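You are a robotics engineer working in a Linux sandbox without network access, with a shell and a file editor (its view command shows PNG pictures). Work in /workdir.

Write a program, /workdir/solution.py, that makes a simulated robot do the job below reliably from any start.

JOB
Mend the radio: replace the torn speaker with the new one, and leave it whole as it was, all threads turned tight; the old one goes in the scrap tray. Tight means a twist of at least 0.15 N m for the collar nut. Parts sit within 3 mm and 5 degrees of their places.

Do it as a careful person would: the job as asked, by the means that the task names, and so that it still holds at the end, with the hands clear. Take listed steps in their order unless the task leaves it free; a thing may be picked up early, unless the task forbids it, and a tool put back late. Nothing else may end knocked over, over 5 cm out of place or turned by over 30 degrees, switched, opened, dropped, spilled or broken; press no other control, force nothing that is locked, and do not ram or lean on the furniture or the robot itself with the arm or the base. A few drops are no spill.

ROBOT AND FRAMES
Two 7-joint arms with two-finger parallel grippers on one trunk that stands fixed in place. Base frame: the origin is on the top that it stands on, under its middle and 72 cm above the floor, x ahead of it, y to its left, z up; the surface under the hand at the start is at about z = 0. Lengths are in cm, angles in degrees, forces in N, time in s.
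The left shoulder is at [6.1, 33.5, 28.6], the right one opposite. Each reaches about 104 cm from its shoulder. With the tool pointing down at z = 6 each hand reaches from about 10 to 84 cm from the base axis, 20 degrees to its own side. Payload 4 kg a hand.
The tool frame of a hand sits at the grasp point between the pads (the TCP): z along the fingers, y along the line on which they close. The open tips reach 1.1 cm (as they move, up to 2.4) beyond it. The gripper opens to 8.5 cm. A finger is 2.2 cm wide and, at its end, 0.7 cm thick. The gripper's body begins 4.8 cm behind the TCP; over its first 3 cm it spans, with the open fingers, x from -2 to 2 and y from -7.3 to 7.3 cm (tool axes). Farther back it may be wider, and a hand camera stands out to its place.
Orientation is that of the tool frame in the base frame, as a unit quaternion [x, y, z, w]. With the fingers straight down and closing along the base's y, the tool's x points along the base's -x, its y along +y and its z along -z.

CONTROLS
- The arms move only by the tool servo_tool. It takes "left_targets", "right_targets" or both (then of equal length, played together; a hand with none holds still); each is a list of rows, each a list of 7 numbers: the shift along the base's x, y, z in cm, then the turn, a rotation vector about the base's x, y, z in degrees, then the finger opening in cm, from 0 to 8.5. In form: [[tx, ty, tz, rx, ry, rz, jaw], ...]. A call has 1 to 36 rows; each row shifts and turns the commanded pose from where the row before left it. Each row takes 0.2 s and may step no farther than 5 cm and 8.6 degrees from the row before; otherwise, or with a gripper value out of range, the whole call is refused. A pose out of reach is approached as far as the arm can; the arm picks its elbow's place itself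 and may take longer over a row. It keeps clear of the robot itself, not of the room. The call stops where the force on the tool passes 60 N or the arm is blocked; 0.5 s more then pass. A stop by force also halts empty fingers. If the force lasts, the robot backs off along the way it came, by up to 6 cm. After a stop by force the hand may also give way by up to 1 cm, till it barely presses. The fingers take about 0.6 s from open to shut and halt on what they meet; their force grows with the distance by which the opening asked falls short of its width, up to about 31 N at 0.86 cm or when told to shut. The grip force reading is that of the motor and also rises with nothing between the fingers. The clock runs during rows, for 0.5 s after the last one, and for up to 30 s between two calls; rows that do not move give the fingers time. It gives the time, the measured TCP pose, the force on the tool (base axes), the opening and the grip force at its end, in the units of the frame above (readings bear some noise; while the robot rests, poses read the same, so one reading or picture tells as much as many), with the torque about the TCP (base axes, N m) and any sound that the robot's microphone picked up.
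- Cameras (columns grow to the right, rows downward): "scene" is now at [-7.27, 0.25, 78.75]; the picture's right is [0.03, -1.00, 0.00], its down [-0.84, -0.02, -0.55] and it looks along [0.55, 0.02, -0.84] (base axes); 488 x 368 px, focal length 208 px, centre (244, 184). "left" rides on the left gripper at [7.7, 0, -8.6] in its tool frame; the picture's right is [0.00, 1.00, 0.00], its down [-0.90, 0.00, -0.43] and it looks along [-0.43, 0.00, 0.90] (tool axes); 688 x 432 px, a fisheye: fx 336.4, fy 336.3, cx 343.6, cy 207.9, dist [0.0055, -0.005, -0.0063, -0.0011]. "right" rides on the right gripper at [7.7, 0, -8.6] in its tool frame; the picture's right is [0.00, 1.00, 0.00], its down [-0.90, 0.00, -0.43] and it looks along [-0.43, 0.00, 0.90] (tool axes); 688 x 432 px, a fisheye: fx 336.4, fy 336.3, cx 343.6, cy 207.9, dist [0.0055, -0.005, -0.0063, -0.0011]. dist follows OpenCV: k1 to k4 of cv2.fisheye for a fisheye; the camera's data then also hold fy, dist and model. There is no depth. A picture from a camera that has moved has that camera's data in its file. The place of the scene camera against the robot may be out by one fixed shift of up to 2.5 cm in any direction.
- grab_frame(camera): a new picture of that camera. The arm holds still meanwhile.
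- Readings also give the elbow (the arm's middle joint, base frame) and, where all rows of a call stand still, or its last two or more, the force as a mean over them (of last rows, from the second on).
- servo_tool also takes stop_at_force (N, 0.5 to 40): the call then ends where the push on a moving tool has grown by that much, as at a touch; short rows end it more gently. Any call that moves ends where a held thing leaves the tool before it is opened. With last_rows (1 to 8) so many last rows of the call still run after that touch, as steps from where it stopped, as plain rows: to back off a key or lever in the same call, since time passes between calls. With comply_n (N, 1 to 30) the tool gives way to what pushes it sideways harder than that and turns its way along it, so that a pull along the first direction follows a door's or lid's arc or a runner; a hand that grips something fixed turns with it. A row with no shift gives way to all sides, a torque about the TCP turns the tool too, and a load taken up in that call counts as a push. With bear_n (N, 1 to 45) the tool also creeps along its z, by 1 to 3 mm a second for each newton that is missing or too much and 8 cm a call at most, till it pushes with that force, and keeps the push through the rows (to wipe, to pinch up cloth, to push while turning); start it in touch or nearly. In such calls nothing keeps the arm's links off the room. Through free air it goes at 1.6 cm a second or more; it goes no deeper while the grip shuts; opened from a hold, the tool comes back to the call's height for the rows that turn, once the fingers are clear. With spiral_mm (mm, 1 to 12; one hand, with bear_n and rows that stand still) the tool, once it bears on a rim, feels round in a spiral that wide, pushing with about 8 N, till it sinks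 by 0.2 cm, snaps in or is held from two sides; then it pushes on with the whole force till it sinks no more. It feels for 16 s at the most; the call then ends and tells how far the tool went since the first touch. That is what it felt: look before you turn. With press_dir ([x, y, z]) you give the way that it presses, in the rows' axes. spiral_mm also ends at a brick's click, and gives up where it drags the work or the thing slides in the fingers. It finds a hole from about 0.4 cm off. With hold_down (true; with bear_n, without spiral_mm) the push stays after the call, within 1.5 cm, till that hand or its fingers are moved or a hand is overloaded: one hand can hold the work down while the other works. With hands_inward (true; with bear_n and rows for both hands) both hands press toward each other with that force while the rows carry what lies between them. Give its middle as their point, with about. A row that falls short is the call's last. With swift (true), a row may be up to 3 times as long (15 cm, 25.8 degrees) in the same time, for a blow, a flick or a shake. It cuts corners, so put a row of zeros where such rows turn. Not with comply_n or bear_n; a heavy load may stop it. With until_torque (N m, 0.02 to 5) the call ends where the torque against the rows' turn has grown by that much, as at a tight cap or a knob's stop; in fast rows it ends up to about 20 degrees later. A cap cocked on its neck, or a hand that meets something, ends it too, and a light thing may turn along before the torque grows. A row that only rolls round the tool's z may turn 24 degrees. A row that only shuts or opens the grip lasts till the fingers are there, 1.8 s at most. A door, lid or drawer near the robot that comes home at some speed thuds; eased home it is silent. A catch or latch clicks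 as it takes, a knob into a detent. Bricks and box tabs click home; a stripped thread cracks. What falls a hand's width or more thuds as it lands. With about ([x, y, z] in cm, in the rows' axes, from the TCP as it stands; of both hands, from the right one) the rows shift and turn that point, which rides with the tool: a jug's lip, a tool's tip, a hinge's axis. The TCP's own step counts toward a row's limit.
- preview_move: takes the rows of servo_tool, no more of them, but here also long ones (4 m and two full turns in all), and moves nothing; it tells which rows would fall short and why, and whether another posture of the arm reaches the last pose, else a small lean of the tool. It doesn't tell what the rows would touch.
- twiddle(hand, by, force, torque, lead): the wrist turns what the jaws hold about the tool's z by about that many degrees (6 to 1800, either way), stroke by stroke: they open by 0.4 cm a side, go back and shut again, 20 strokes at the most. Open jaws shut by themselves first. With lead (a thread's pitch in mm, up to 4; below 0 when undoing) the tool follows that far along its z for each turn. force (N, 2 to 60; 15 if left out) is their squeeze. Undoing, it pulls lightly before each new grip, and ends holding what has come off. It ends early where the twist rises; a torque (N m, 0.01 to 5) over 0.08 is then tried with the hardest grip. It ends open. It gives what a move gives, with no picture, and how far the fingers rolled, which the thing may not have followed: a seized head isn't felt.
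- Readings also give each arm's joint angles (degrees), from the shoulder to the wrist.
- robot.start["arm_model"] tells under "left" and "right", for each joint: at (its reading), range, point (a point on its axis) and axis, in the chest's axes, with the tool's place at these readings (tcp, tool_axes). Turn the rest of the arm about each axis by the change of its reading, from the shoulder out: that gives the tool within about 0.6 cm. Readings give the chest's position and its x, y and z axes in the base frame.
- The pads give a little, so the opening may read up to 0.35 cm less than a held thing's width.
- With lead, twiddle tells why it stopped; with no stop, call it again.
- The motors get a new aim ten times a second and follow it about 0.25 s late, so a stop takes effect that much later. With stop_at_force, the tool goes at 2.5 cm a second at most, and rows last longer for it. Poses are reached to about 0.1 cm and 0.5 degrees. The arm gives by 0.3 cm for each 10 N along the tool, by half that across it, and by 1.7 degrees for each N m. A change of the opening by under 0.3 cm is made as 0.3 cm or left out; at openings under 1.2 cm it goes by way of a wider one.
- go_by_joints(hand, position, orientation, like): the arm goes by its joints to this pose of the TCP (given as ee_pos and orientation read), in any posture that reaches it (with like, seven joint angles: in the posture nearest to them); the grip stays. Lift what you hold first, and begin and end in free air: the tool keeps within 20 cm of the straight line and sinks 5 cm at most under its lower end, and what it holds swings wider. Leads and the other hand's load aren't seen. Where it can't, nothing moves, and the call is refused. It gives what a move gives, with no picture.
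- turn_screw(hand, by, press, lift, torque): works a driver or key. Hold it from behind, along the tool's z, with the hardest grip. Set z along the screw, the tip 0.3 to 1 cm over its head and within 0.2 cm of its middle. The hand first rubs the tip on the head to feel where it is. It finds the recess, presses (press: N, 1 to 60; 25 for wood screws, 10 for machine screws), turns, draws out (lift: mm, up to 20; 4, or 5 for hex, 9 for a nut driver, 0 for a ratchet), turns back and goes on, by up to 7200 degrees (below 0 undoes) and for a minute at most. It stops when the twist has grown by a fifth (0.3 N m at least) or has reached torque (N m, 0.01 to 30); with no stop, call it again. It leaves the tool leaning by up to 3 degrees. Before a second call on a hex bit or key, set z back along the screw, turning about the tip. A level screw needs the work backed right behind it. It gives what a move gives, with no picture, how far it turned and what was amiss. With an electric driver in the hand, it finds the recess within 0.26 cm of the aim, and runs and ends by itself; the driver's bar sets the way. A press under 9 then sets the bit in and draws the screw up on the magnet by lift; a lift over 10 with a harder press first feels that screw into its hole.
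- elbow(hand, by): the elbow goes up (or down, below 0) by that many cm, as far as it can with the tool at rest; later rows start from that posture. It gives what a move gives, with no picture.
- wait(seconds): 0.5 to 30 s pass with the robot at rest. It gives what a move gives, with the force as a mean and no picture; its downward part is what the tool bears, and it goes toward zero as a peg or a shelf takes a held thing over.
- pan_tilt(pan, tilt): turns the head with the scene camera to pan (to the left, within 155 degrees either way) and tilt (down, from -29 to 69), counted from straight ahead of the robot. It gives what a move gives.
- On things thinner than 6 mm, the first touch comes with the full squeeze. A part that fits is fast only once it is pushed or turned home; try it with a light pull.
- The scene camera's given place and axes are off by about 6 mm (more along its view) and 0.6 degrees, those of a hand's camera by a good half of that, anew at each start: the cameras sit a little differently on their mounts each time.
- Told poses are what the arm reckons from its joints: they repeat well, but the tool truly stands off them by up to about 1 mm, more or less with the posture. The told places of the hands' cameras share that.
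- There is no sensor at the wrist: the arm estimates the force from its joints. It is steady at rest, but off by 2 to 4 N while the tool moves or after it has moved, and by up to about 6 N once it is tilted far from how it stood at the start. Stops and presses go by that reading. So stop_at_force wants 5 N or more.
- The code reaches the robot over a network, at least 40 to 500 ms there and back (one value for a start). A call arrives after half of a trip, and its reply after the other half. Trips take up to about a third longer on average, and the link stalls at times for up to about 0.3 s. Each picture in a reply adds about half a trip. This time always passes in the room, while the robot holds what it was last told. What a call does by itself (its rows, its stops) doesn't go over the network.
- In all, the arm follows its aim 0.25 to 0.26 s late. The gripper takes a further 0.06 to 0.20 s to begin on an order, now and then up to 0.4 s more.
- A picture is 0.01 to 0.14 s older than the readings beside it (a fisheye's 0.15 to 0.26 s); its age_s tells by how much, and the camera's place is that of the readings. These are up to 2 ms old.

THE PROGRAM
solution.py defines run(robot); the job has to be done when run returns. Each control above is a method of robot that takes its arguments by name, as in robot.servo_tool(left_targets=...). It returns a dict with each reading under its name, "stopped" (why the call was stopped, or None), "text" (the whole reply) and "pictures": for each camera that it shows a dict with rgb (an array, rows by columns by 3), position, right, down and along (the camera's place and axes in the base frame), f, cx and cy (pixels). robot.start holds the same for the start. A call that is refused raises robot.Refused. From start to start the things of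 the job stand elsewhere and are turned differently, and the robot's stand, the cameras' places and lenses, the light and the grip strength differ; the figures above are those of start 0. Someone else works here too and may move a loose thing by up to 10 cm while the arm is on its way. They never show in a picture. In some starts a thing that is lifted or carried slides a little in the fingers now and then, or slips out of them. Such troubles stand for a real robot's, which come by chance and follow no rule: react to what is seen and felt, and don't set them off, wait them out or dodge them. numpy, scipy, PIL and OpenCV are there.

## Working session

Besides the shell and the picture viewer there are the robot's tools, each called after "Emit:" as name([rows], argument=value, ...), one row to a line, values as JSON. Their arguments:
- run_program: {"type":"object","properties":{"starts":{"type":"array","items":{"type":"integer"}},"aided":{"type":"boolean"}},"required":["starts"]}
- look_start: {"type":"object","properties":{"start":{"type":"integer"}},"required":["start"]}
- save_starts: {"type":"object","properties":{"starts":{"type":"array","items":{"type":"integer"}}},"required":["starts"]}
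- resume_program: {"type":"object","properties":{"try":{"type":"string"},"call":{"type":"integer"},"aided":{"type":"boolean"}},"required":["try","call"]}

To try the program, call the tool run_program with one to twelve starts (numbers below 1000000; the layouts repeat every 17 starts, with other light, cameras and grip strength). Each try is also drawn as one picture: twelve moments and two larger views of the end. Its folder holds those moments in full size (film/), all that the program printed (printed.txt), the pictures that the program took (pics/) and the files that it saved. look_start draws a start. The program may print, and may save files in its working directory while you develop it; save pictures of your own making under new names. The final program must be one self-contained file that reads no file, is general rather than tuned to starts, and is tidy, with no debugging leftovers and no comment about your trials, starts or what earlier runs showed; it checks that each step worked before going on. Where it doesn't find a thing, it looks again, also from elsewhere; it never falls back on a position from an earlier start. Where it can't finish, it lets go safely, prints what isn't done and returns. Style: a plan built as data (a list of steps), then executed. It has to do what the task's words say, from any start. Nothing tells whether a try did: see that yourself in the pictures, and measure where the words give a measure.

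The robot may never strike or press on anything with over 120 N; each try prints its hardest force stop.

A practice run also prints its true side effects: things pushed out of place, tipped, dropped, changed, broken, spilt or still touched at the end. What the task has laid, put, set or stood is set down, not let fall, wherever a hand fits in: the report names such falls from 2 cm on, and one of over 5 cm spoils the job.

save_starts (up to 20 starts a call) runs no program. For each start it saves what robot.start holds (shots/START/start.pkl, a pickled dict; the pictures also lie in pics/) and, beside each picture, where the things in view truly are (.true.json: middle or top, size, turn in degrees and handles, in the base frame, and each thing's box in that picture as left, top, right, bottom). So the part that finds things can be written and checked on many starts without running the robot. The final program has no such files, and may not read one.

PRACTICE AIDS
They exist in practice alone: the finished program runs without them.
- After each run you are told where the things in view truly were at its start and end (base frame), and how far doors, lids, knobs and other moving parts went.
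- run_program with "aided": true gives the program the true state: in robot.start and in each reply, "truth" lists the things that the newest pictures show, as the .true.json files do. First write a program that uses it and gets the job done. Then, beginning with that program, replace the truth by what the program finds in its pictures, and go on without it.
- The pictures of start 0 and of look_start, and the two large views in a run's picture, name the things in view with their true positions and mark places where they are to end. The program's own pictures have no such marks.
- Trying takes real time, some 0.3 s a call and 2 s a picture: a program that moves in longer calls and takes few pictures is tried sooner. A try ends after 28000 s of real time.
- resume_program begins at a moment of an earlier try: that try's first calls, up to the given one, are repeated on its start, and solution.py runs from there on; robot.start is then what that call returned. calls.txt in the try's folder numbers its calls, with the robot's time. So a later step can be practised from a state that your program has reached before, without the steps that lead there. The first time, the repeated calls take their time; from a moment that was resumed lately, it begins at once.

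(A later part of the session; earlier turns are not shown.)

Emit:
run_program(starts=[1,2,5,7], aided=true)

```text
start 1: the program ran to its end; ended at 832 s after 487 calls; force stops 0; side effects: none; picture: runs/017_start1/film.png
truly, at the start (base frame, cm): new speaker middle [53.4, 32.6, 2.7], turned -7.0 degrees; radio front middle [42.0, 17.0, 6.5], turned -90.0 degrees; collar nut middle [39.4, 11.4, 6.8], turned -90.0 degrees; radio knob middle [39.4, 11.4, 8.6], turned -90.0 degrees; collar nut middle [44.6, 11.4, 6.8], turned -90.0 degrees; radio knob middle [44.6, 11.4, 8.6], turned -90.0 degrees; scrap tray top [46.5, -13.0, 1.6], turned -90.0 degrees; glue tube middle [63.0, 45.0, 4.2], turned -90.0 degrees; scrap tray middle [46.5, -13.0, 2.6], turned -90.0 degrees; radio case middle [42.4, 17.0, 5.1], turned -90.0 degrees; paste jar middle [63.0, 54.0, 3.6], turned -90.0 degrees; teal work mat middle [38.0, 17.0, 0.6], turned -90.0 degrees; supplies mat middle [68.0, 49.5, 0.6], turned -90.0 degrees; solder tube middle [73.5, 49.5, 4.7], turned -90.0 degrees; flux bottle middle [73.5, 42.7, 4.7], turned -90.0 degrees; contact spray can middle [73.5, 56.3, 6.2], turned -90.0 degrees
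truly, at the end (base frame, cm): radio front middle [41.4, 17.0, 6.5], turned -95.0 degrees; collar nut middle [38.3, 11.7, 6.8], turned 49.0 degrees; radio knob middle [38.3, 11.7, 8.6], turned -95.0 degrees; collar nut middle [43.5, 11.3, 6.8], turned 41.0 degrees; radio knob middle [43.4, 11.3, 8.7], turned -91.0 degrees; torn speaker middle [46.5, -12.9, 3.1], turned -90.0 degrees; scrap tray top [46.5, -13.0, 1.6], turned -90.0 degrees; scrap tray middle [46.5, -13.0, 2.6], turned -90.0 degrees; glue tube middle [63.0, 45.0, 4.2], turned -90.0 degrees; paste jar middle [63.0, 54.0, 3.6], turned -90.0 degrees; radio case middle [41.7, 17.1, 5.1], turned -95.0 degrees; blue cloth middle [27.3, 66.9, 2.1], its own corners [[34.6, 75.7, 0.1], [23.8, 73.7, 0.1], [21.6, 57.8, 0.1], [39.1, 67.4, 1.5]], 22% lying open; teal work mat middle [38.0, 17.0, 0.6], turned -90.0 degrees; supplies mat middle [68.0, 49.5, 0.6], turned -90.0 degrees; flux bottle middle [73.5, 42.7, 4.7], turned -90.0 degrees; solder tube middle [73.5, 49.5, 4.7], turned -90.0 degrees
[172@333] let_go_of_radio : the left arm didn't get there (out of reach)
[444@763] let_go_of_radio : the left arm didn't get there (out of reach)
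[487@832] The radio is mended.

start 2: the program ran to its end; ended at 946 s after 519 calls; force stops 0; side effects: none; picture: runs/017_start2/film.png
truly, at the start (base frame, cm): new speaker middle [49.0, 34.2, 2.7], turned -61.0 degrees; radio front middle [42.0, 17.0, 6.5], turned -90.0 degrees; collar nut middle [39.4, 11.4, 6.8], turned -90.0 degrees; radio knob middle [39.4, 11.4, 8.6], turned -90.0 degrees; collar nut middle [44.6, 11.4, 6.8], turned -90.0 degrees; radio knob middle [44.6, 11.4, 8.6], turned -90.0 degrees; scrap tray top [46.5, -13.0, 1.6], turned -90.0 degrees; radio case middle [42.4, 17.0, 5.1], turned -90.0 degrees; scrap tray middle [46.5, -13.0, 2.6], turned -90.0 degrees; glue tube middle [63.0, 45.0, 4.2], turned -90.0 degrees; teal work mat middle [38.0, 17.0, 0.6], turned -90.0 degrees; paste jar middle [63.0, 54.0, 3.6], turned -90.0 degrees; flux bottle middle [73.5, 42.7, 4.7], turned -90.0 degrees; radio leaflet middle [66.4, 16.6, 13.3], turned -89.0 degrees; supplies mat middle [68.0, 49.5, 0.6], turned -90.0 degrees; solder tube middle [73.5, 49.5, 4.7], turned -90.0 degrees
truly, at the end (base frame, cm): radio front middle [41.7, 16.7, 6.5], turned -92.0 degrees; collar nut middle [38.9, 11.2, 6.8], turned 46.0 degrees; radio knob middle [38.9, 11.2, 8.7], turned -93.0 degrees; collar nut middle [44.1, 11.0, 6.8], turned 47.0 degrees; radio knob middle [44.1, 11.0, 8.6], turned -91.0 degrees; torn speaker middle [46.5, -12.9, 3.1], turned -90.0 degrees; scrap tray top [46.5, -13.0, 1.6], turned -90.0 degrees; scrap tray middle [46.5, -13.0, 2.6], turned -90.0 degrees; glue tube middle [63.0, 45.0, 4.2], turned -90.0 degrees; paste jar middle [63.0, 54.0, 3.6], turned -90.0 degrees; radio case middle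 [42.1, 16.7, 5.1], turned -93.0 degrees; blue cloth middle [27.3, 66.9, 2.1], its own corners [[34.6, 75.7, 0.1], [23.8, 73.7, 0.1], [21.6, 57.8, 0.1], [39.1, 67.4, 1.5]], 22% lying open; teal work mat middle [38.0, 17.0, 0.6], turned -90.0 degrees; supplies mat middle [68.0, 49.5, 0.6], turned -90.0 degrees; flux bottle middle [73.5, 42.7, 4.7], turned -90.0 degrees; solder tube middle [73.5, 49.5, 4.7], turned -90.0 degrees
[173@361] let_go_of_radio : the left arm didn't get there (out of reach)
[481@879] let_go_of_radio : the left arm didn't get there (out of reach)
[519@946] The radio is mended.

start 5: the program ran to its end; ended at 724 s after 439 calls; force stops 4, the hardest at 74 N; side effects: rd case is still touched; rd front is still touched; picture: runs/017_start5/film.png
truly, at the start (base frame, cm): new speaker middle [53.0, 17.0, 2.7], turned -57.0 degrees; radio front middle [42.0, 17.0, 6.5], turned -90.0 degrees; collar nut middle [39.4, 11.4, 6.8], turned -90.0 degrees; radio knob middle [39.4, 11.4, 8.6], turned -90.0 degrees; collar nut middle [44.6, 11.4, 6.8], turned -90.0 degrees; radio knob middle [44.6, 11.4, 8.6], turned -90.0 degrees; scrap tray top [46.5, -13.0, 1.6], turned -90.0 degrees; scrap tray middle [46.5, -13.0, 2.6], turned -90.0 degrees; radio case middle [42.4, 17.0, 5.1], turned -90.0 degrees; teal work mat middle [38.0, 17.0, 0.6], turned -90.0 degrees; glue tube middle [63.0, 45.0, 4.2], turned -90.0 degrees; radio leaflet middle [67.5, 17.0, 13.3], turned -90.0 degrees; paste jar middle [63.0, 54.0, 3.6], turned -90.0 degrees; flux bottle middle [73.5, 42.7, 4.7], turned -90.0 degrees; supplies mat middle [68.0, 49.5, 0.6], turned -90.0 degrees; solder tube middle [73.5, 49.5, 4.7], turned -90.0 degrees
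truly, at the end (base frame, cm): radio front middle [42.3, 16.5, 6.5], turned -90.0 degrees; collar nut middle [39.7, 11.0, 6.8], turned 49.0 degrees; radio knob middle [30.6, 9.9, 2.1], turned -90.0 degrees; collar nut middle [36.2, -2.7, 2.5], turned -8.0 degrees; radio knob middle [42.0, 1.4, 2.1], turned -90.0 degrees; torn speaker middle [46.7, -13.2, 3.0], turned -90.0 degrees; scrap tray top [46.5, -13.1, 1.6], turned -90.0 degrees; radio case middle [42.6, 16.6, 5.1], turned -90.0 degrees; teal work mat middle [38.0, 16.9, 0.6], turned -90.0 degrees; radio leaflet middle [67.5, 17.0, 13.3], turned -90.0 degrees; scrap tray middle [46.5, -13.1, 2.6], turned -90.0 degrees; glue tube middle [63.0, 45.0, 4.2], turned -90.0 degrees; flux bottle middle [73.5, 42.7, 4.7], turned -90.0 degrees; paste jar middle [63.0, 54.0, 3.6], turned -90.0 degrees; supplies mat middle [68.0, 49.5, 0.6], turned -90.0 degrees; solder tube middle [73.5, 49.5, 4.7], turned -90.0 degrees
[175@350] let_go_of_radio : the left arm didn't get there (out of reach)
[385@663] put_on far nut: the far nut slipped out
[403@685] put_on far nut: the right arm didn't get there (stopped in row 6 (right hand): the force on the tool passed its limit at 71 N (the readings are from after the stop); the commanded pose is now the measured one)
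[415@698] put_on far nut: the right arm didn't get there (stopped in row 6 (right hand): the force on the tool passed its limit at 74 N (the readings are from after the stop); the commanded pose is now the measured one)
[427@710] put_on far nut: the right arm didn't get there (stopped in row 5 (right hand): the force on the tool passed its limit at 72 N (the readings are from after the stop); the commanded pose is now the measured one)
[439@724] put_on far nut: the right arm didn't get there (stopped in row 6 (right hand): the force on the tool passed its limit at 74 N (the readings are from after the stop); the commanded pose is now the measured one)
[439@724] Stopped: too many attempts. Not done: put_on far nut; let_go_of_radio; put_on near knob; put_on far knob; clear_hands

start 7: the program ran to its end; ended at 865 s after 510 calls; force stops 0; side effects: none; picture: runs/017_start7/film.png
truly, at the start (base frame, cm): new speaker middle [44.5, 32.8, 2.7], turned -162.0 degrees; radio front middle [42.0, 17.0, 6.5], turned -90.0 degrees; collar nut middle [39.4, 11.4, 6.8], turned -90.0 degrees; radio knob middle [39.4, 11.4, 8.6], turned -90.0 degrees; collar nut middle [44.6, 11.4, 6.8], turned -90.0 degrees; radio knob middle [44.6, 11.4, 8.6], turned -90.0 degrees; scrap tray top [46.5, -13.0, 1.6], turned -90.0 degrees; scrap tray middle [46.5, -13.0, 2.6], turned -90.0 degrees; radio case middle [42.4, 17.0, 5.1], turned -90.0 degrees; teal work mat middle [38.0, 17.0, 0.6], turned -90.0 degrees; glue tube middle [63.0, 45.0, 4.2], turned -90.0 degrees; radio leaflet middle [67.5, 15.8, 13.3], turned -90.0 degrees; paste jar middle [63.0, 54.0, 3.6], turned -90.0 degrees; flux bottle middle [73.5, 42.7, 4.7], turned -90.0 degrees; supplies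 mat middle [68.0, 49.5, 0.6], turned -90.0 degrees; solder tube middle [73.5, 49.5, 4.7], turned -90.0 degrees
truly, at the end (base frame, cm): radio front middle [42.3, 16.5, 6.5], turned -92.0 degrees; collar nut middle [39.5, 11.0, 6.8], turned 93.0 degrees; radio knob middle [39.5, 11.0, 8.6], turned -93.0 degrees; collar nut middle [44.6, 10.8, 6.8], turned 46.0 degrees; radio knob middle [44.6, 10.8, 8.6], turned -92.0 degrees; torn speaker middle [46.6, -13.1, 3.1], turned -90.0 degrees; scrap tray top [46.5, -13.1, 1.6], turned -90.0 degrees; scrap tray middle [46.5, -13.1, 2.6], turned -90.0 degrees; glue tube middle [63.0, 45.0, 4.2], turned -90.0 degrees; paste jar middle [63.0, 54.0, 3.6], turned -90.0 degrees; radio case middle [42.6, 16.5, 5.1], turned -92.0 degrees; blue cloth middle [27.3, 66.9, 2.1], its own corners [[34.6, 75.7, 0.1], [23.8, 73.7, 0.1], [21.6, 57.8, 0.1], [39.1, 67.4, 1.5]], 22% lying open; teal work mat middle [38.0, 17.0, 0.6], turned -90.0 degrees; supplies mat middle [68.0, 49.5, 0.6], turned -90.0 degrees; flux bottle middle [73.5, 42.7, 4.7], turned -90.0 degrees; solder tube middle [73.5, 49.5, 4.7], turned -90.0 degrees
[14@24] survey : the pictures of the radio disagree
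[184@359] let_go_of_radio : the left arm didn't get there (out of reach)
[282@486] put_on front: the fingers missed the front
[301@510] put_on front: the front has slid in the fingers
[469@807] let_go_of_radio : the left arm didn't get there (out of reach)
[510@865] The radio is mended.
```

```bash
cd /workdir && ls runs/017_start1 && sed -n 1,135p runs/017_start1/log.txt | cut -c1-200
```

```text
calls.txt
film
film.png
log.txt
pics
printed.txt
solution.py
  # 1 1 l servo 2 [-2.32 -2.37 -2.64  0.  ]  -> [41.91, 42.06, 33.05] [ 0.  -0.1  0. ] F [0.4, 0.5, 1.1] Tz 0.04 gap 8.52 0.0 J7 -162.3  
  # 2 4 l go_by 0  {'hand': 'left', 'position': [42, 42, 31]} -> [42.01, 41.96, 30.96] [-45.    0.   -0.3] F [0.6, 0.0, 0.4] Tz 0.16 gap 8.52 0.1 J7 -117.7  
> survey
  # 3 5 l servo 2 [-2.01  2.04 -5.96 15.03]  -> [39.97, 44.02, 25.04] [-29.7   0.1   0.1] F [-0.2, 0.2, 0.7] Tz 0.11 gap 8.52 0.1 J7 -128.3  
> search radio
  # 4 7 r servo 6 [  5.44  15.66 -10.37   0.  ]  -> [43.02, 14.0, 25.97] [0. 0. 0.] F [1.8, 0.9, 0.0] Tz -0.03 gap 8.52 0.1 J7 129.3  
  # 5 PIC right
        TRUE new speaker (53.4, 32.6, 2.7) -7.0 0
        TRUE radio front (42.0, 17.0, 6.5) -90.0 0
        TRUE collar nut (39.4, 11.4, 6.8) -90.0 0
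        TRUE radio knob (39.4, 11.4, 8.6) -90.0 0
        TRUE collar nut (44.6, 11.4, 6.8) -90.0 0
        TRUE radio knob (44.6, 11.4, 8.6) -90.0 0
        TRUE radio case (42.4, 17.0, 5.1) -90.0 0
        TRUE scrap tray (46.5, -13.0, 2.6) -90.0 0
      = detect FRONT [(array([41.81, 17.07,  6.25, -0.77,  0.  ,  0.  ]), np.float64(0.9)), (array([ 39.7 ,  22.37,   2.51, 269.37,   0.  ,   0.  ]), np.float64(0.18181818181818182))]
  # 6 9 r servo 5 [ -1.15   7.57 -15.7    0.  ]  -> [41.82, 21.6, 10.31] [-0.1 -0.1  0. ] F [2.9, 1.3, 0.1] Tz 0.11 gap 0.0 28.0 J7 124.3  
  # 7 12 r servo 17 [ 0.05 -0.03 -3.24  0.  ] {'stop_at_force': 7} -> [41.86, 21.6, 8.62] [-0.1 -0.1  0. ] F [0.5, 1.6, 2.2] Tz 0.15 gap 0.0 27.9 J7 124.2  STOP stopped in row 13 (right hand): the for
  # 8 13 r servo 3 [0.   0.   5.08 0.  ]  -> [41.85, 21.48, 13.67] [-0.1 -0.2  0.1] F [0.1, 1.3, -1.3] Tz -0.07 gap 0.0 28.3 J7 123.9  
  # 9 15 r servo 5 [  2.86 -11.45   3.53  24.34]  -> [44.68, 10.08, 17.18] [24.4  0.  -0.2] F [-0.6, 1.9, 0.5] Tz 0.02 gap 8.52 0.1 J7 154.3  
  # 10 PIC right
  # 11 18 r servo 12 [ -2.81  11.99   0.02 -85.15]  -> [41.79, 22.08, 17.21] [-60.8   0.1   0.2] F [2.7, 0.8, -1.3] Tz 0.05 gap 8.52 0.1 J7 67.6  
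  # 12 PIC right
  # 13 21 r servo 13 [ -3.02  -7.97  -1.51 -90.01]  -> [38.9, 14.19, 15.68] [-151.     0.2   -0.3] F [0.9, 2.5, -0.3] Tz -0.12 gap 8.52 0.1 J7 -8.0  
  # 14 PIC right
      = calibrate (array([-0.  ,  0.03,  0.03,  0.4 , -0.3 ,  0.82]), array([41.94, 17.14,  6.2 ,  0.2 ,  0.  ,  0.  ]))
> search scrap tray
  # 15 26 r servo 20 [  4.1   -0.19  10.32 151.04]  -> [43.06, 13.99, 25.88] [ 0.2 -0.2  0.3] F [1.4, 0.7, 0.6] Tz -0.01 gap 8.52 0.1 J7 128.6  
  # 16 PIC right
      = detect TRAY [(array([42.43, 12.95,  4.  , 89.93,  0.  ,  0.  ]), np.float64(0.6190476190476191)), (array([42.43, 21.8 ,  4.  , 90.16,  0.  ,  0.  ]), np.float64(0.5))]
  # 17 28 r servo 6 [ -0.06 -19.99   0.12  -0.23]  -> [43.0, -6.01, 26.0] [-0.2  0.3 -0.2] F [0.3, 1.8, 1.4] Tz 0.07 gap 8.52 0.0 J7 144.8  
  # 18 PIC right
      = detect TRAY [(array([ 46.6 , -12.89,   4.  ,   0.36,   0.  ,   0.  ]), np.float64(0.6904761904761905)), (array([ 46.59, -12.89,   4.  , 180.15,   0.  ,   0.  ]), np.float64(0.6666666666666666)
  # 19 30 r servo 2 [-3.   -3.99 -1.    0.23]  -> [40.02, -9.97, 24.97] [ 0.3 -0.5  0.1] F [2.0, 2.1, 0.7] Tz -0.07 gap 8.52 0.1 J7 146.8  
  # 20 32 l servo 7 [  4.95 -19.86  -7.82  15.11]  -> [44.85, 24.16, 17.2] [-14.9   0.3  -0. ] F [-1.2, 0.6, 0.6] Tz -0.15 gap 8.52 0.1 J7 -171.6  
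  # 21 PIC left
  # 22 35 l servo 11 [ -2.89 -10.02   0.   -79.87]  -> [42.02, 14.18, 17.25] [-94.8  -0.1   0.1] F [-0.2, -0.8, 0.6] Tz 0.05 gap 8.52 0.0 J7 -115.7  
  # 23 PIC left
  # 24 38 l servo 12 [ -3.09   5.95  -1.55 -85.02]  -> [38.95, 20.15, 15.71] [-179.7    0.    -0.2] F [0.4, -1.3, 1.0] Tz 0.06 gap 8.52 0.1 J7 -33.8  
  # 25 PIC left
      = calibrate (array([-0.23, -0.05,  0.38, -0.18, -0.07,  0.06]), array([42. , 17.1,  6.2,  0.2,  0. ,  0. ]))
> search new speaker
  # 26 43 l servo 23 [  4.05  11.85  10.29 169.66]  -> [42.84, 31.99, 26.06] [-9.9 -0.3  0.1] F [-0.4, -0.7, -0.5] Tz 0.01 gap 8.52 0.1 J7 -169.4  
  # 27 PIC left
      = detect NEW_SPEAKER [(array([53.5 , 32.72,  4.1 ,  0.  ,  0.  ,  0.  ]), np.float64(0.9791666666666666)), (array([52.26, 33.31,  4.1 ,  0.  ,  0.  ,  0.  ]), np.float64(0.2708333333333333))]
> hold_radio
> find_radio
  # 28 45 l servo 6 [  2.61 -15.5   -9.86  -0.13]  -> [45.5, 16.43, 16.18] [-10.    0.1  -0. ] F [-0.3, 0.3, 0.6] Tz -0.05 gap 8.52 0.0 J7 -175.4  
  # 29 PIC left
      = fit FRONT (array([41.98, 17.09,  6.2 ,  0.19,  0.  ,  0.  ]), np.float64(0.9428571428571428))
  # 30 49 l servo 13 [ -3.54   6.21  -6.93 -79.8 ]  -> [41.97, 22.71, 9.26] [-90.2 -40.1   0.5] F [0.1, -0.4, 0.3] Tz -0.08 gap 0.0 27.3 J7 -48.8  
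  # 31 50 l servo 3 [0. 0. 0. 0.] {'bear_n': 28, 'press_dir': [0, 0, -1], 'hold_down': True} -> [42.04, 22.77, 8.7] [-90.1 -40.3   0.5] F [-0.7, 2.2, 25.8] Tz 0.07 gap 0.0 28.0 J7 -48.0  
> take_off near knob
> find_radio
  # 32 52 r servo 8 [ 5.47 24.07 -8.79 -0.04]  -> [45.39, 14.07, 16.14] [ 0.1  0.2 -0.1] F [2.0, 0.9, 0.3] Tz 0.0 gap 8.52 0.0 J7 130.4  
  # 33 PIC right
        TRUE new speaker (53.4, 32.6, 2.6) -7.0 0
        TRUE radio knob (39.4, 11.4, 8.5) -90.0 0
        TRUE radio knob (44.6, 11.4, 8.5) -90.0 0
      = fit FRONT (array([42.  , 17.1 ,  6.2 ,  0.12,  0.  ,  0.  ]), np.float64(0.8))
> grasp near knob
  # 34 53 r servo 2 [ -5.98  -2.57  -2.44 -14.99]  -> [39.5, 11.47, 13.82] [-15.1  -0.5   0.3] F [2.0, 0.8, -0.9] Tz -0.01 gap 3.48 0.1 J7 114.4  
  # 35 54 r servo 2 [-0.09  0.03 -1.1   0.18]  -> [39.35, 11.52, 12.66] [-14.5   0.5   0.1] F [1.0, 0.8, 2.7] Tz 0.04 gap 3.48 0.0 J7 115.2  
  # 36 55 r servo 2 [ 0.06 -0.02  0.06 -0.4 ]  -> [39.45, 11.56, 12.68] [-15.1   0.2  -0.5] F [1.5, 0.5, 0.6] Tz -0.03 gap 3.48 0.0 J7 114.5  
  # 37 56 r servo 2 [-0.04 -0.06  0.04  0.18]  -> [39.43, 11.44, 12.75] [-15.1  -0.1   0.2] F [-1.0, 1.5, 1.1] Tz -0.03 gap 3.48 0.0 J7 114.6  
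  # 38 58 r servo 5 [-0.02  0.06 -2.4   0.  ] {'stop_at_force': 9} -> [39.35, 11.51, 10.32] [-15.1  -0.1   0.2] F [2.6, 2.1, 1.3] Tz -0.06 gap 3.48 0.1 J7 114.4  
  # 39 59 r servo 1 [ 0.06 -0.01  0.03  0.18]  -> [39.47, 11.52, 10.36] [-14.7  -0.1   0.2] F [-0.2, 3.2, 1.7] Tz -0.06 gap 3.48 0.1 J7 114.8  
  # 40 60 r servo 1 [0. 0. 0. 0.]  -> [39.46, 11.39, 10.38] [-14.5  -0.1   0. ] F [0.3, 1.4, 1.9] Tz -0.08 gap 2.24 37.9 J7 114.9  
  # 41 61 r servo 5 [0.  0.  1.2 0. ]  -> [39.47, 11.57, 11.7] [-14.5  -0.1   0.2] F [-0.1, -1.1, -0.1] Tz -0.18 gap 2.24 38.3 J7 114.7 HEARD pop 
> set_down near knob
  # 42 62 r servo 2 [0.   0.   1.45 0.  ]  -> [39.46, 11.53, 13.05] [-14.5  -0.1   0.4] F [0.8, 0.1, 0.3] Tz -0.07 gap 2.24 37.8 J7 114.5  
  # 43 64 r servo 7 [-8.95 -1.45 -7.9  -0.4 ]  -> [30.52, 10.07, 5.08] [-15.1  -0.   -0.2] F [2.3, -0.8, 0.7] Tz 0.03 gap 2.24 38.0 J7 108.1  
  # 44 66 r servo 5 [-0.01  0.01 -1.33  0.  ] {'stop_at_force': 7} -> [30.57, 10.09, 3.98] [-15.1  -0.1  -0.2] F [0.2, -0.1, 2.9] Tz 0.17 gap 2.24 37.8 J7 107.9  
  # 45 67 r servo 1 [0. 0. 0. 0.]  -> [30.56, 10.09, 4.0] [-15.1  -0.   -0.2] F [0.7, 1.2, 0.1] Tz 0.16 gap 3.44 0.1 J7 108.0  
  # 46 69 r servo 5 [0.  0.  9.7 0. ]  -> [30.48, 10.02, 13.49] [-15.1  -0.   -0.2] F [0.3, 0.9, -0.3] Tz -0.23 gap 3.44 0.2 J7 106.4  
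> find near knob
  # 47 70 r servo 3 [ 3.53  0.06  0.21 15.06]  -> [34.08, 10.07, 13.64] [-0.1 -0.2 -0.2] F [-1.3, 1.3, -0.3] Tz 0.05 gap 8.48 0.0 J7 122.8  
  # 48 PIC right
        TRUE radio knob (30.5, 10.1, 2.1) -91.0 0
      = detect KNOB [(array([ 30.47,  10.21,   3.1 , -14.88,   0.  ,   0.  ]), np.float64(0.890625)), (array([ 39.08,  19.3 ,   3.1 , -14.88,   0.  ,   0.  ]), np.float64(0.171875))]
> take_off far knob
> find_radio
  # 49 72 r servo 5 [11.42  4.04  2.56  0.24]  -> [45.46, 14.12, 16.23] [-0.   0.3 -0.2] F [-0.5, 2.3, 0.5] Tz 0.0 gap 8.48 0.0 J7 130.4  
  # 50 PIC right
      = fit FRONT (array([41.92, 17.11,  6.2 ,  0.2 ,  0.  ,  0.  ]), np.float64(0.8181818181818182))
> grasp far knob
  # 51 74 r servo 2 [ -0.92  -2.6   -2.53 -14.8 ]  -> [44.59, 11.5, 13.68] [-14.6  -0.2   0.3] F [-0.3, 0.7, -1.1] Tz -0.08 gap 3.48 0.1 J7 118.2  
  # 52 74 r servo 2 [-0.05  0.02 -0.96 -0.21]  -> [44.54, 11.57, 12.67] [-14.6   0.3   0.2] F [0.5, 1.6, 0.5] Tz -0.05 gap 3.48 0.1 J7 118.3  
  # 53 76 r servo 5 [-0.   -0.05 -2.32  0.  ] {'stop_at_force': 9} -> [44.51, 11.52, 10.39] [-14.6   0.1   0.2] F [0.6, 0.3, 1.3] Tz 0.06 gap 3.48 0.0 J7 118.3  
  # 54 77 r servo 1 [ 0.03  0.   -0.04 -0.21]  -> [44.5, 11.52, 10.4] [-15.1  -0.   -0.2] F [0.8, 2.1, -0.1] Tz 0.05 gap 3.48 0.0 J7 117.6  
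  # 55 78 r servo 1 [0. 0. 0. 0.]  -> [44.47, 11.43, 10.41] [-15.1  -0.1  -0.5] F [-0.4, 0.2, 0.6] Tz 0.06 gap 2.24 37.6 J7 117.6  
  # 56 80 r servo 5 [0.  0.  1.2 0. ]  -> [44.55, 11.59, 11.7] [-15.1  -0.   -0.3] F [0.3, -0.9, 1.8] Tz -0.11 gap 2.24 37.8 J7 117.4 HEARD pop 
> set_down far knob
  # 57 81 r servo 2 [0.   0.   1.45 0.  ]  -> [44.53, 11.54, 13.06] [-15.1  -0.   -0.2] F [-0.2, 0.1, -0.8] Tz -0.16 gap 2.24 38.1 J7 117.3  
  # 58 83 r servo 7 [-2.56 -9.93 -7.91  0.26]  -> [41.98, 1.56, 5.07] [-15.1  -0.1  -0.1] F [1.6, -0.2, 0.9] Tz 0.16 gap 2.24 37.8 J7 123.6  
  # 59 84 r servo 5 [-0.01  0.05 -1.32  0.  ] {'stop_at_force': 7} -> [42.03, 1.7, 3.98] [-14.9  -0.1  -0.1] F [2.7, 1.3, 5.6] Tz 0.06 gap 2.24 38.0 J7 123.6  
  # 60 86 r servo 1 [0. 0. 0. 0.]  -> [42.04, 1.7, 4.0] [-14.9  -0.1  -0.1] F [3.3, 2.1, 1.8] Tz 0.07 gap 3.44 0.1 J7 123.6  
  # 61 87 r servo 5 [0.  0.  9.7 0. ]  -> [41.96, 1.66, 13.51] [-14.9  -0.1  -0.1] F [1.1, 0.8, 0.3] Tz -0.1 gap 3.44 0.0 J7 122.2  
> find far knob
  # 62 88 r servo 3 [ 3.51 -0.05  0.19 14.95]  -> [45.51, 1.56, 13.69] [-0.1  0.2  0.3] F [-0.6, 0.3, -0.1] Tz -0.05 gap 8.48 0.2 J7 139.0  
  # 63 PIC right
        TRUE radio front (42.0, 16.9, 6.5) -90.0 0
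        TRUE collar nut (39.4, 11.3, 6.8) -90.0 0
        TRUE collar nut (44.6, 11.3, 6.8) -90.0 0
        TRUE radio knob (42.1, 1.6, 2.1) -90.0 0
        TRUE radio case (42.4, 16.9, 5.1) -90.0 0
      = detect KNOB [(array([ 42.08,   1.76,   3.1 , -14.8 ,   0.  ,   0.  ]), np.float64(0.921875)), (array([ 37.18,   9.81,   3.1 , -14.8 ,   0.  ,   0.  ]), 0.0)]
> take_off near nut
> find_radio
  # 64 90 r servo 5 [-0.08 12.57  2.51  0.32]  -> [45.41, 14.19, 16.15] [ 0.3  0.1 -0.1] F [1.3, 0.8, 0.1] Tz -0.09 gap 8.48 0.0 J7 129.7  
  # 65 PIC right
      = fit FRONT (array([41.94, 17.13,  6.2 ,  0.23,  0.  ,  0.  ]), np.float64(0.8238636363636364))
> unscrew near nut
> grasp near nut
  # 66 95 r servo 21 [  -6.05   -2.67   -2.45 -165.11]  -> [39.36, 11.46, 13.68] [-164.8   -0.1    0.1] F [1.9, 2.2, 1.7] Tz 0.05 gap 3.72 0.0 J7 -16.8  
  # 67 96 r servo 3 [-0.    0.06 -3.06  0.06]  -> [39.36, 11.51, 10.61] [-164.6   -0.2   -0.3] F [0.6, 1.6, 1.3] Tz -0.06 gap 3.72 0.0 J7 -14.7  
  # 68 98 r servo 4 [-0.    0.01 -1.76  0.  ] {'stop_at_force': 9} -> [39.32, 11.53, 8.84] [-164.5   -0.2   -0.3] F [0.9, 1.8, -0.2] Tz 0.15 gap 3.72 0.0 J7 -14.1  
  # 69 99 r servo 1 [ 0.04 -0.01  0.01 -0.28]  -> [39.4, 11.48, 8.86] [-165.1    0.3    0.3] F [2.0, 0.8, -0.4] Tz -0.03 gap 3.72 0.1 J7 -15.0  
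  # 70 100 r servo 1 [0. 0. 0. 0.]  -> [39.39, 11.38, 8.91] [-165.1    0.2    0.3] F [1.4, -1.7, 0.9] Tz 0.0 gap 2.52 37.8 J7 -14.9  
  # 71 104 r servo 10 [  0.     0.     0.07 240.  ]  -> [39.41, 11.38, 8.98] [75.3  0.2 -0. ] F [0.0, -1.7, 0.7] Tz 0.01 gap 2.52 37.8 J7 157.5  
  # 72 108 r servo 12 [   0.      0.      0.   -240.07]  -> [39.38, 11.48, 9.01] [-165.1    0.1    0.2] F [1.6, 0.9, -0.2] Tz -0.09 gap 3.52 0.1 J7 -3.8  
  # 73 108 r servo 1 [-0.02  0.04 -0.09  0.28]  -> [39.35, 11.56, 8.89] [-164.8    0.2   -0.3] F [2.1, -0.8, -0.9] Tz -0.02 gap 3.52 0.1 J7 -3.3  
  # 74 110 r servo 1 [0. 0. 0. 0.]  -> [39.42, 11.37, 8.91] [-164.9    0.1    0. ] F [-0.3, 0.1, -0.4] Tz -0.02 gap 2.52 37.0 J7 -3.3  
  # 75 113 r servo 10 [  0.     0.     0.07 240.  ]  -> [39.39, 11.34, 9.01] [75.7  0.2 -0.3] F [-3.3, -6.7, 0.7] Tz -0.08 gap 2.52 38.0 J7 156.4  
  # 76 119 r servo 12 [   0.      0.      0.   -240.48]  -> [39.32, 11.55, 8.97] [-165.1   -0.1   -0.1] F [1.5, 1.7, 0.8] Tz 0.04 gap 3.52 0.0 J7 -5.1  
  # 77 119 r servo 1 [ 0.04 -0.03  0.01  0.3 ]  -> [39.34, 11.54, 8.97] [-164.9   -0.1   -0.2] F [1.6, 1.8, 0.6] Tz 0.04 gap 3.52 0.2 J7 -5.0  
  # 78 120 r servo 1 [0. 0. 0. 0.]  -> [39.48, 11.39, 9.05] [-164.9   -0.1   -0.1] F [0.3, -1.9, 1.3] Tz 0.01 gap 2.52 37.7 J7 -5.0  
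  # 79 124 r servo 10 [  0.     0.     0.07 240.  ]  -> [39.41, 11.3, 9.14] [75.7  0.3 -0. ] F [-1.4, -5.2, 0.0] Tz 0.02 gap 2.52 37.6 J7 156.9  
  # 80 129 r servo 12 [   0.      0.      0.   -240.48]  -> [39.35, 11.47, 9.07] [-165.2    0.1    0.1] F [0.8, 2.0, -0.4] Tz -0.02 gap 3.52 0.0 J7 -6.6  
  # 81 130 r servo 1 [ 0.01  0.05 -0.02  0.41]  -> [39.39, 11.55, 9.09] [-165.1    0.1    0.2] F [0.2, 0.5, 0.2] Tz -0.04 gap 3.52 0.0 J7 -6.6  
  # 82 131 r servo 1 [0. 0. 0. 0.]  -> [39.42, 11.39, 9.11] [-164.8    0.     0. ] F [-0.9, -3.5, 2.7] Tz 0.01 gap 2.52 38.3 J7 -6.0  
  # 83 135 r servo 10 [  0.     0.     0.07 240.  ]  -> [39.44, 11.38, 9.17] [75.5  0.1 -0.2] F [0.3, -5.0, -0.7] Tz -0.04 gap 2.52 37.9 J7 160.1  
  # 84 140 r servo 12 [   0.      0.      0.   -240.23]  -> [39.41, 11.62, 9.15] [-165.4    0.    -0.3] F [1.4, 0.1, 0.8] Tz 0.11 gap 3.52 0.0 J7 -1.9  
  # 85 141 r servo 1 [-0.05 -0.1  -0.03  0.64]  -> [39.34, 11.52, 9.22] [-164.5    0.1    0.5] F [3.9, 2.1, -1.0] Tz 0.07 gap 3.52 0.0 J7 -1.8  
  # 86 142 r servo 1 [0. 0. 0. 0.]  -> [39.36, 11.41, 9.17] [-164.5    0.     0.6] F [1.9, -1.1, -2.6] Tz 0.12 gap 2.52 37.6 J7 -1.7  
```

```bash
cd /workdir && cat build.sh && cat src/a_vision.py
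```

```text
#!/bin/bash
cd /workdir
cat src/a_vision.py src/b_arm.py src/c_job.py > final.py
if [ "$1" = final ]; then cp final.py solution.py; else
(cat final.py; echo "_TRACE='survey hold_radio take_off scrap put_on grasp set_down unscrew lower_in push_on screw_on tighten find find_radio search recover pick_up inspect'.split()"; cat src/z_dev.py $2) > solution.py; fi
python3 -m py_compile solution.py && wc -l final.py
"""Mend the radio: take it apart, swap the torn speaker for the new one, and put it together again.

Lengths are in cm, angles in degrees. A pose is [x, y, z, yaw, pitch, roll] of the middle of a thing's top face.
"""
import cv2
import numpy as np
from scipy.optimize import least_squares
from scipy.spatial.transform import Rotation

X, Y, Z, YAW, PITCH, ROLL = range(6)
UP = np.array([0.0, 0.0, 1.0])


def turn(yaw, pitch=0.0, roll=0.0):
    return Rotation.from_euler("ZYX", [yaw, pitch, roll], degrees=True)


def wrap(angle, period=360.0):
    return (angle + period / 2) % period - period / 2


def point_of(pose, local):
    return pose[:3] + turn(*pose[3:]).apply(local)


# ---------------------------------------------------------------- what the things look like

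def line(start, end, z=0.0, wall=0.0, count=8):
    """Edge points as rows [place, normal, height of the wall below]; the normal points to the right of the way."""
    start, end = np.array(start, float), np.array(end, float)
    places = start + np.outer((np.arange(count) + 0.5) / count, end - start)
    dx, dy = (end - start) / np.linalg.norm(end - start)
    return np.c_[places, np.tile([z, dy, -dx, 0.0, wall], (count, 1))]


def box(x0, x1, y0, y1, z=0.0, wall=0.0, step=1.0, hollow=False):
    corners = [(x0, y0), (x1, y0), (x1, y1), (x0, y1)][::-1 if hollow else 1]
    sides = zip(corners, corners[1:] + corners[:1])
    return np.vstack([line(a, b, z, wall, max(1, int(np.hypot(*np.subtract(a, b)) / step))) for a, b in sides])


def circle(radius, z=0.0, wall=0.0, count=32, hollow=False):
    angles = np.arange(count) * 2 * np.pi / count
    outward = np.c_[np.cos(angles), np.sin(angles), np.zeros(count)]
    return np.c_[radius * outward + z * UP, -outward if hollow else outward, np.full(count, wall)]


class Look:
    """Edges across which a mix of the log colours falls by at least `contrast`, sought on a grid that wide."""

    def __init__(self, mix, contrast, grid, outline, detail=(), angular=False):
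        self.mix, self.contrast, self.grid, self.angular = mix, contrast, grid, angular
        self.outline = np.vstack(outline)
        self.detail = np.vstack([np.empty((0, 7)), *detail])
        self.edges = np.vstack([self.outline, self.detail])


GRILLE = [box(0.82 * i - 0.13, 0.82 * i + 0.27, 0.63, 7.98, step=1.2, hollow=True) for i in range(-5, 6)]
DIAL = box(-3.7, 3.7, -1.88, -0.52, z=1.4, step=0.7, hollow=True)
FRONT = Look((1, 0, 0), 0.15, 0.9, [box(-5.3, 5.3, -9, 9, step=0.8)], [DIAL, *GRILLE], angular=True)
CASE = Look((1, -1, 0), 0.3, 0.9, [box(-5.3, 5.3, -9, 9, wall=4.6, step=0.6)], angular=True)
TRAY = Look((1, -1, 0), 0.08, 0.9, [box(-5.45, 5.45, -5.95, 5.95)], angular=True)
KNOB = Look((0, -1, 0), 0.2, 0.2, [circle(1.09, wall=1.9), circle(0.83, hollow=True)])
NUT_TOP = Look((1, -0.7, 0), 0.1, 0.2, [circle(1.29, count=40)])
NUT_BODY = Look((1, 0, -1), 0.2, 0.25, [circle(1.29, wall=1.2, count=40)])
RING = Look((-0.3, -0.7, 1), 0.1, 0.3, [circle(2.9, wall=1.0), circle(2.1, wall=0.5, hollow=True)])
NEW_SPEAKER = Look((-0.5, -0.5, 0), 0.15, 0.25, [circle(2.27, count=48)])
TORN_SPEAKER = Look((1, -1, 0), 0.12, 0.3, [circle(2.5, count=48)])


# ---------------------------------------------------------------- finding things in pictures

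class View:
    """A hand camera's picture; `mount` is the shift and turn by which that camera sits off its told place."""

    FINGER_ROW = 258

    def __init__(self, picture, mount):
        self.picture = picture
        self.colours = cv2.GaussianBlur(np.log(np.asarray(picture["rgb"], np.float32) + 30), (0, 0), 0.7)
        self.remount(mount)

    def remount(self, mount):
        told = np.array([self.picture[axis] for axis in ("right", "down", "along")], float)
        self.eye = np.array(self.picture["position"], float) + mount[:3] @ told
        self.axes = Rotation.from_rotvec(mount[3:], degrees=True).as_matrix() @ told

    def project(self, points):
        lens = self.picture
        x, y, z = np.moveaxis((points - self.eye) @ self.axes.T, -1, 0)
        radius = np.hypot(x, y) + 1e-9
        angle = np.arctan2(radius, z)
        scale = angle * np.polyval([*lens["dist"][::-1], 1], angle ** 2) / radius
        return np.stack([lens["cx"] + lens["f"] * x * scale, lens["cy"] + lens["fy"] * y * scale], -1)

    def shows(self, points):
        """Whether the points lie in the part of the picture that the fingers leave free."""
        u, v = np.moveaxis(self.project(points), -1, 0)
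        return (abs(u - self.picture["cx"]) < 290) & (v > 8) & (v < self.FINGER_ROW)

    def sample(self, mix, pixels):
        pixels = pixels.astype(np.float32)
        layer = self.colours @ np.array(mix, np.float32)
        return np.vstack([cv2.remap(layer, pixels[i:i + 30000], None, cv2.INTER_LINEAR, borderMode=cv2.BORDER_REPLICATE)
                          for i in range(0, len(pixels), 30000)])

    def edges(self, edges, places, rotation):
        """Edge points and normals in the base frame; a wall that faces the camera shows its foot as the outline."""
        points = places + rotation.apply(edges[:, :3])
        normals = rotation.apply(edges[:, 3:6])
        facing = ((self.eye - points) * normals).sum(-1) > 0
        return points - (facing * edges[:, 6])[..., None] * rotation.apply(UP), normals

    def match(self, look, edges, pose, reach):
        """For each edge point: the nearest pixel on a fitting edge, the edge's normal there, and whether there is one."""
        rotation = turn(*pose[3:])
        points, normals = self.edges(edges, pose[:3], rotation)
        pixels = self.project(points)
        along = self.project(points + 0.01 * np.cross(rotation.apply(UP), normals)) - pixels
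        across = along[:, ::-1] * [-1, 1] / np.linalg.norm(along, axis=1)[:, None]
        steps = np.arange(-reach - 2, reach + 2.01, 0.5)
        profile = self.sample(look.mix, pixels[:, None] + steps[:, None] * across[:, None])
        fall, steps = profile[:, :-6] - profile[:, 6:], steps[3:-3]
        best = 1 + np.argmax(fall[:, 1:-1] * (1 - 0.4 * (steps[1:-1] / reach) ** 2), axis=1)
        before, peak, after = (fall[np.arange(len(best)), best + k] for k in (-1, 0, 1))
        shift = steps[best] + 0.25 * np.clip((after - before) / (2 * peak - before - after + 1e-6), -1, 1)
        return pixels + shift[:, None] * across, across, (peak > look.contrast) & (peak >= np.maximum(before, after))

    def misfit(self, edges, pose, matches):
        pixels, across, found = matches
        points, _ = self.edges(edges, pose[:3], turn(*pose[3:]))
        return ((self.project(points) - pixels) * across).sum(1)[found]


def fit(view, look, pose, free, rough=False):
    """Refine the `free` entries of a pose; also gives the share of the edges that are seen where they should be."""
    pose, free, blur = np.array(pose, float), list(free), 0.0
    pixels_per_cm = view.picture["f"] / np.linalg.norm(pose[:3] - view.eye)
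    reach = int(max(4, (1.3 if rough else 0.5) * look.grid * pixels_per_cm))
    for edges, reach in [(look.outline, reach), (look.outline, reach // 2 + 1), (look.edges, 3), (look.edges, 3)]:
        matches = view.match(look, edges, pose, reach)
        if matches[2].sum() < 8:
            return pose, 0.0

        def misfit(values):
            pose[free] = values[1:]
            return np.r_[view.misfit(edges, pose, matches) - values[0], values[0]]

        result = least_squares(misfit, [blur, *pose[free]], loss="cauchy", f_scale=reach / 4, max_nfev=12)
        blur, pose[free] = np.clip(result.x[0], -2, 2), result.x[1:]
    groups = [group for group in (look.outline, look.detail) if len(group)]
    errors = [view.misfit(group, pose, view.match(look, group, pose, 4)) - blur for group in groups]
    return pose, min((abs(error) < 1.3).sum() / len(group) for error, group in zip(errors, groups))


def detect(view, look, guess, radius, yaws=(0,), free=None, keep=4):
    """Fit the look at its likeliest places within `radius` of the guess; gives (pose, share seen), the best first."""
    ticks = np.arange(-radius, radius + look.grid / 2, look.grid)
    places = guess[:3] + np.stack(np.meshgrid(ticks, ticks, [0.0]), -1).reshape(-1, 3)
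    places = places[view.shows(places)]
    if not len(places):
        return []
    edges = look.outline[::2]
    scores = []
    for yaw in yaws:
        points, normals = view.edges(edges, places[:, None], turn(guess[YAW] + yaw))
        inside, outside = (view.sample(look.mix, view.project(points + side * 0.8 * look.grid * normals))
                           for side in (-1, 1))
        scores.append(np.tanh((inside - outside) / (2 * look.contrast)).mean(1))
    scores, fits = np.array(scores), []
    for _ in range(keep):
        yaw, place = np.unravel_index(scores.argmax(), scores.shape)
        if scores[yaw, place] < 0.2:
            break
        start = [*places[place], guess[YAW] + yaws[yaw], 0, 0]
        fits.append(fit(view, look, start, free or ([X, Y, YAW] if look.angular else [X, Y]), rough=True))
        alike = abs(wrap(np.array(yaws) - yaws[yaw])) < 45
        scores[np.ix_(alike, np.linalg.norm(places - places[place], axis=1) < 5 * look.grid)] = 0
    return sorted(fits, key=lambda found: -found[1])


def calibrate(views, pose):
    """The camera's mount and the front's pose from pictures of the front, whose height is known."""
    own_poses = [fit(view, FRONT, pose, [X, Y, Z, YAW], rough=True) for view in views]
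    matches = [view.match(FRONT, FRONT.edges, own, 3) for view, (own, _) in zip(views, own_poses)]
    pose = np.array(pose, float)

    def misfit(values):
        pose[[X, Y, YAW]] = values[6:9]
        for view in views:
            view.remount(values[:6])
        pixels = np.concatenate([view.misfit(FRONT.edges, pose, found) - values[9] for view, found in zip(views, matches)])
        return np.r_[pixels, np.tile(0.5 * values[3:6], 8)]

    start = least_squares(misfit, np.r_[np.zeros(6), pose[[X, Y, YAW]], 0.0], loss="soft_l1").x
    result = least_squares(misfit, start, loss="cauchy", f_scale=0.5)
    agree = min(share for _, share in own_poses) > 0.45 and np.median(abs(misfit(result.x))) < 0.6
    return (result.x[:6], pose) if agree else None
```

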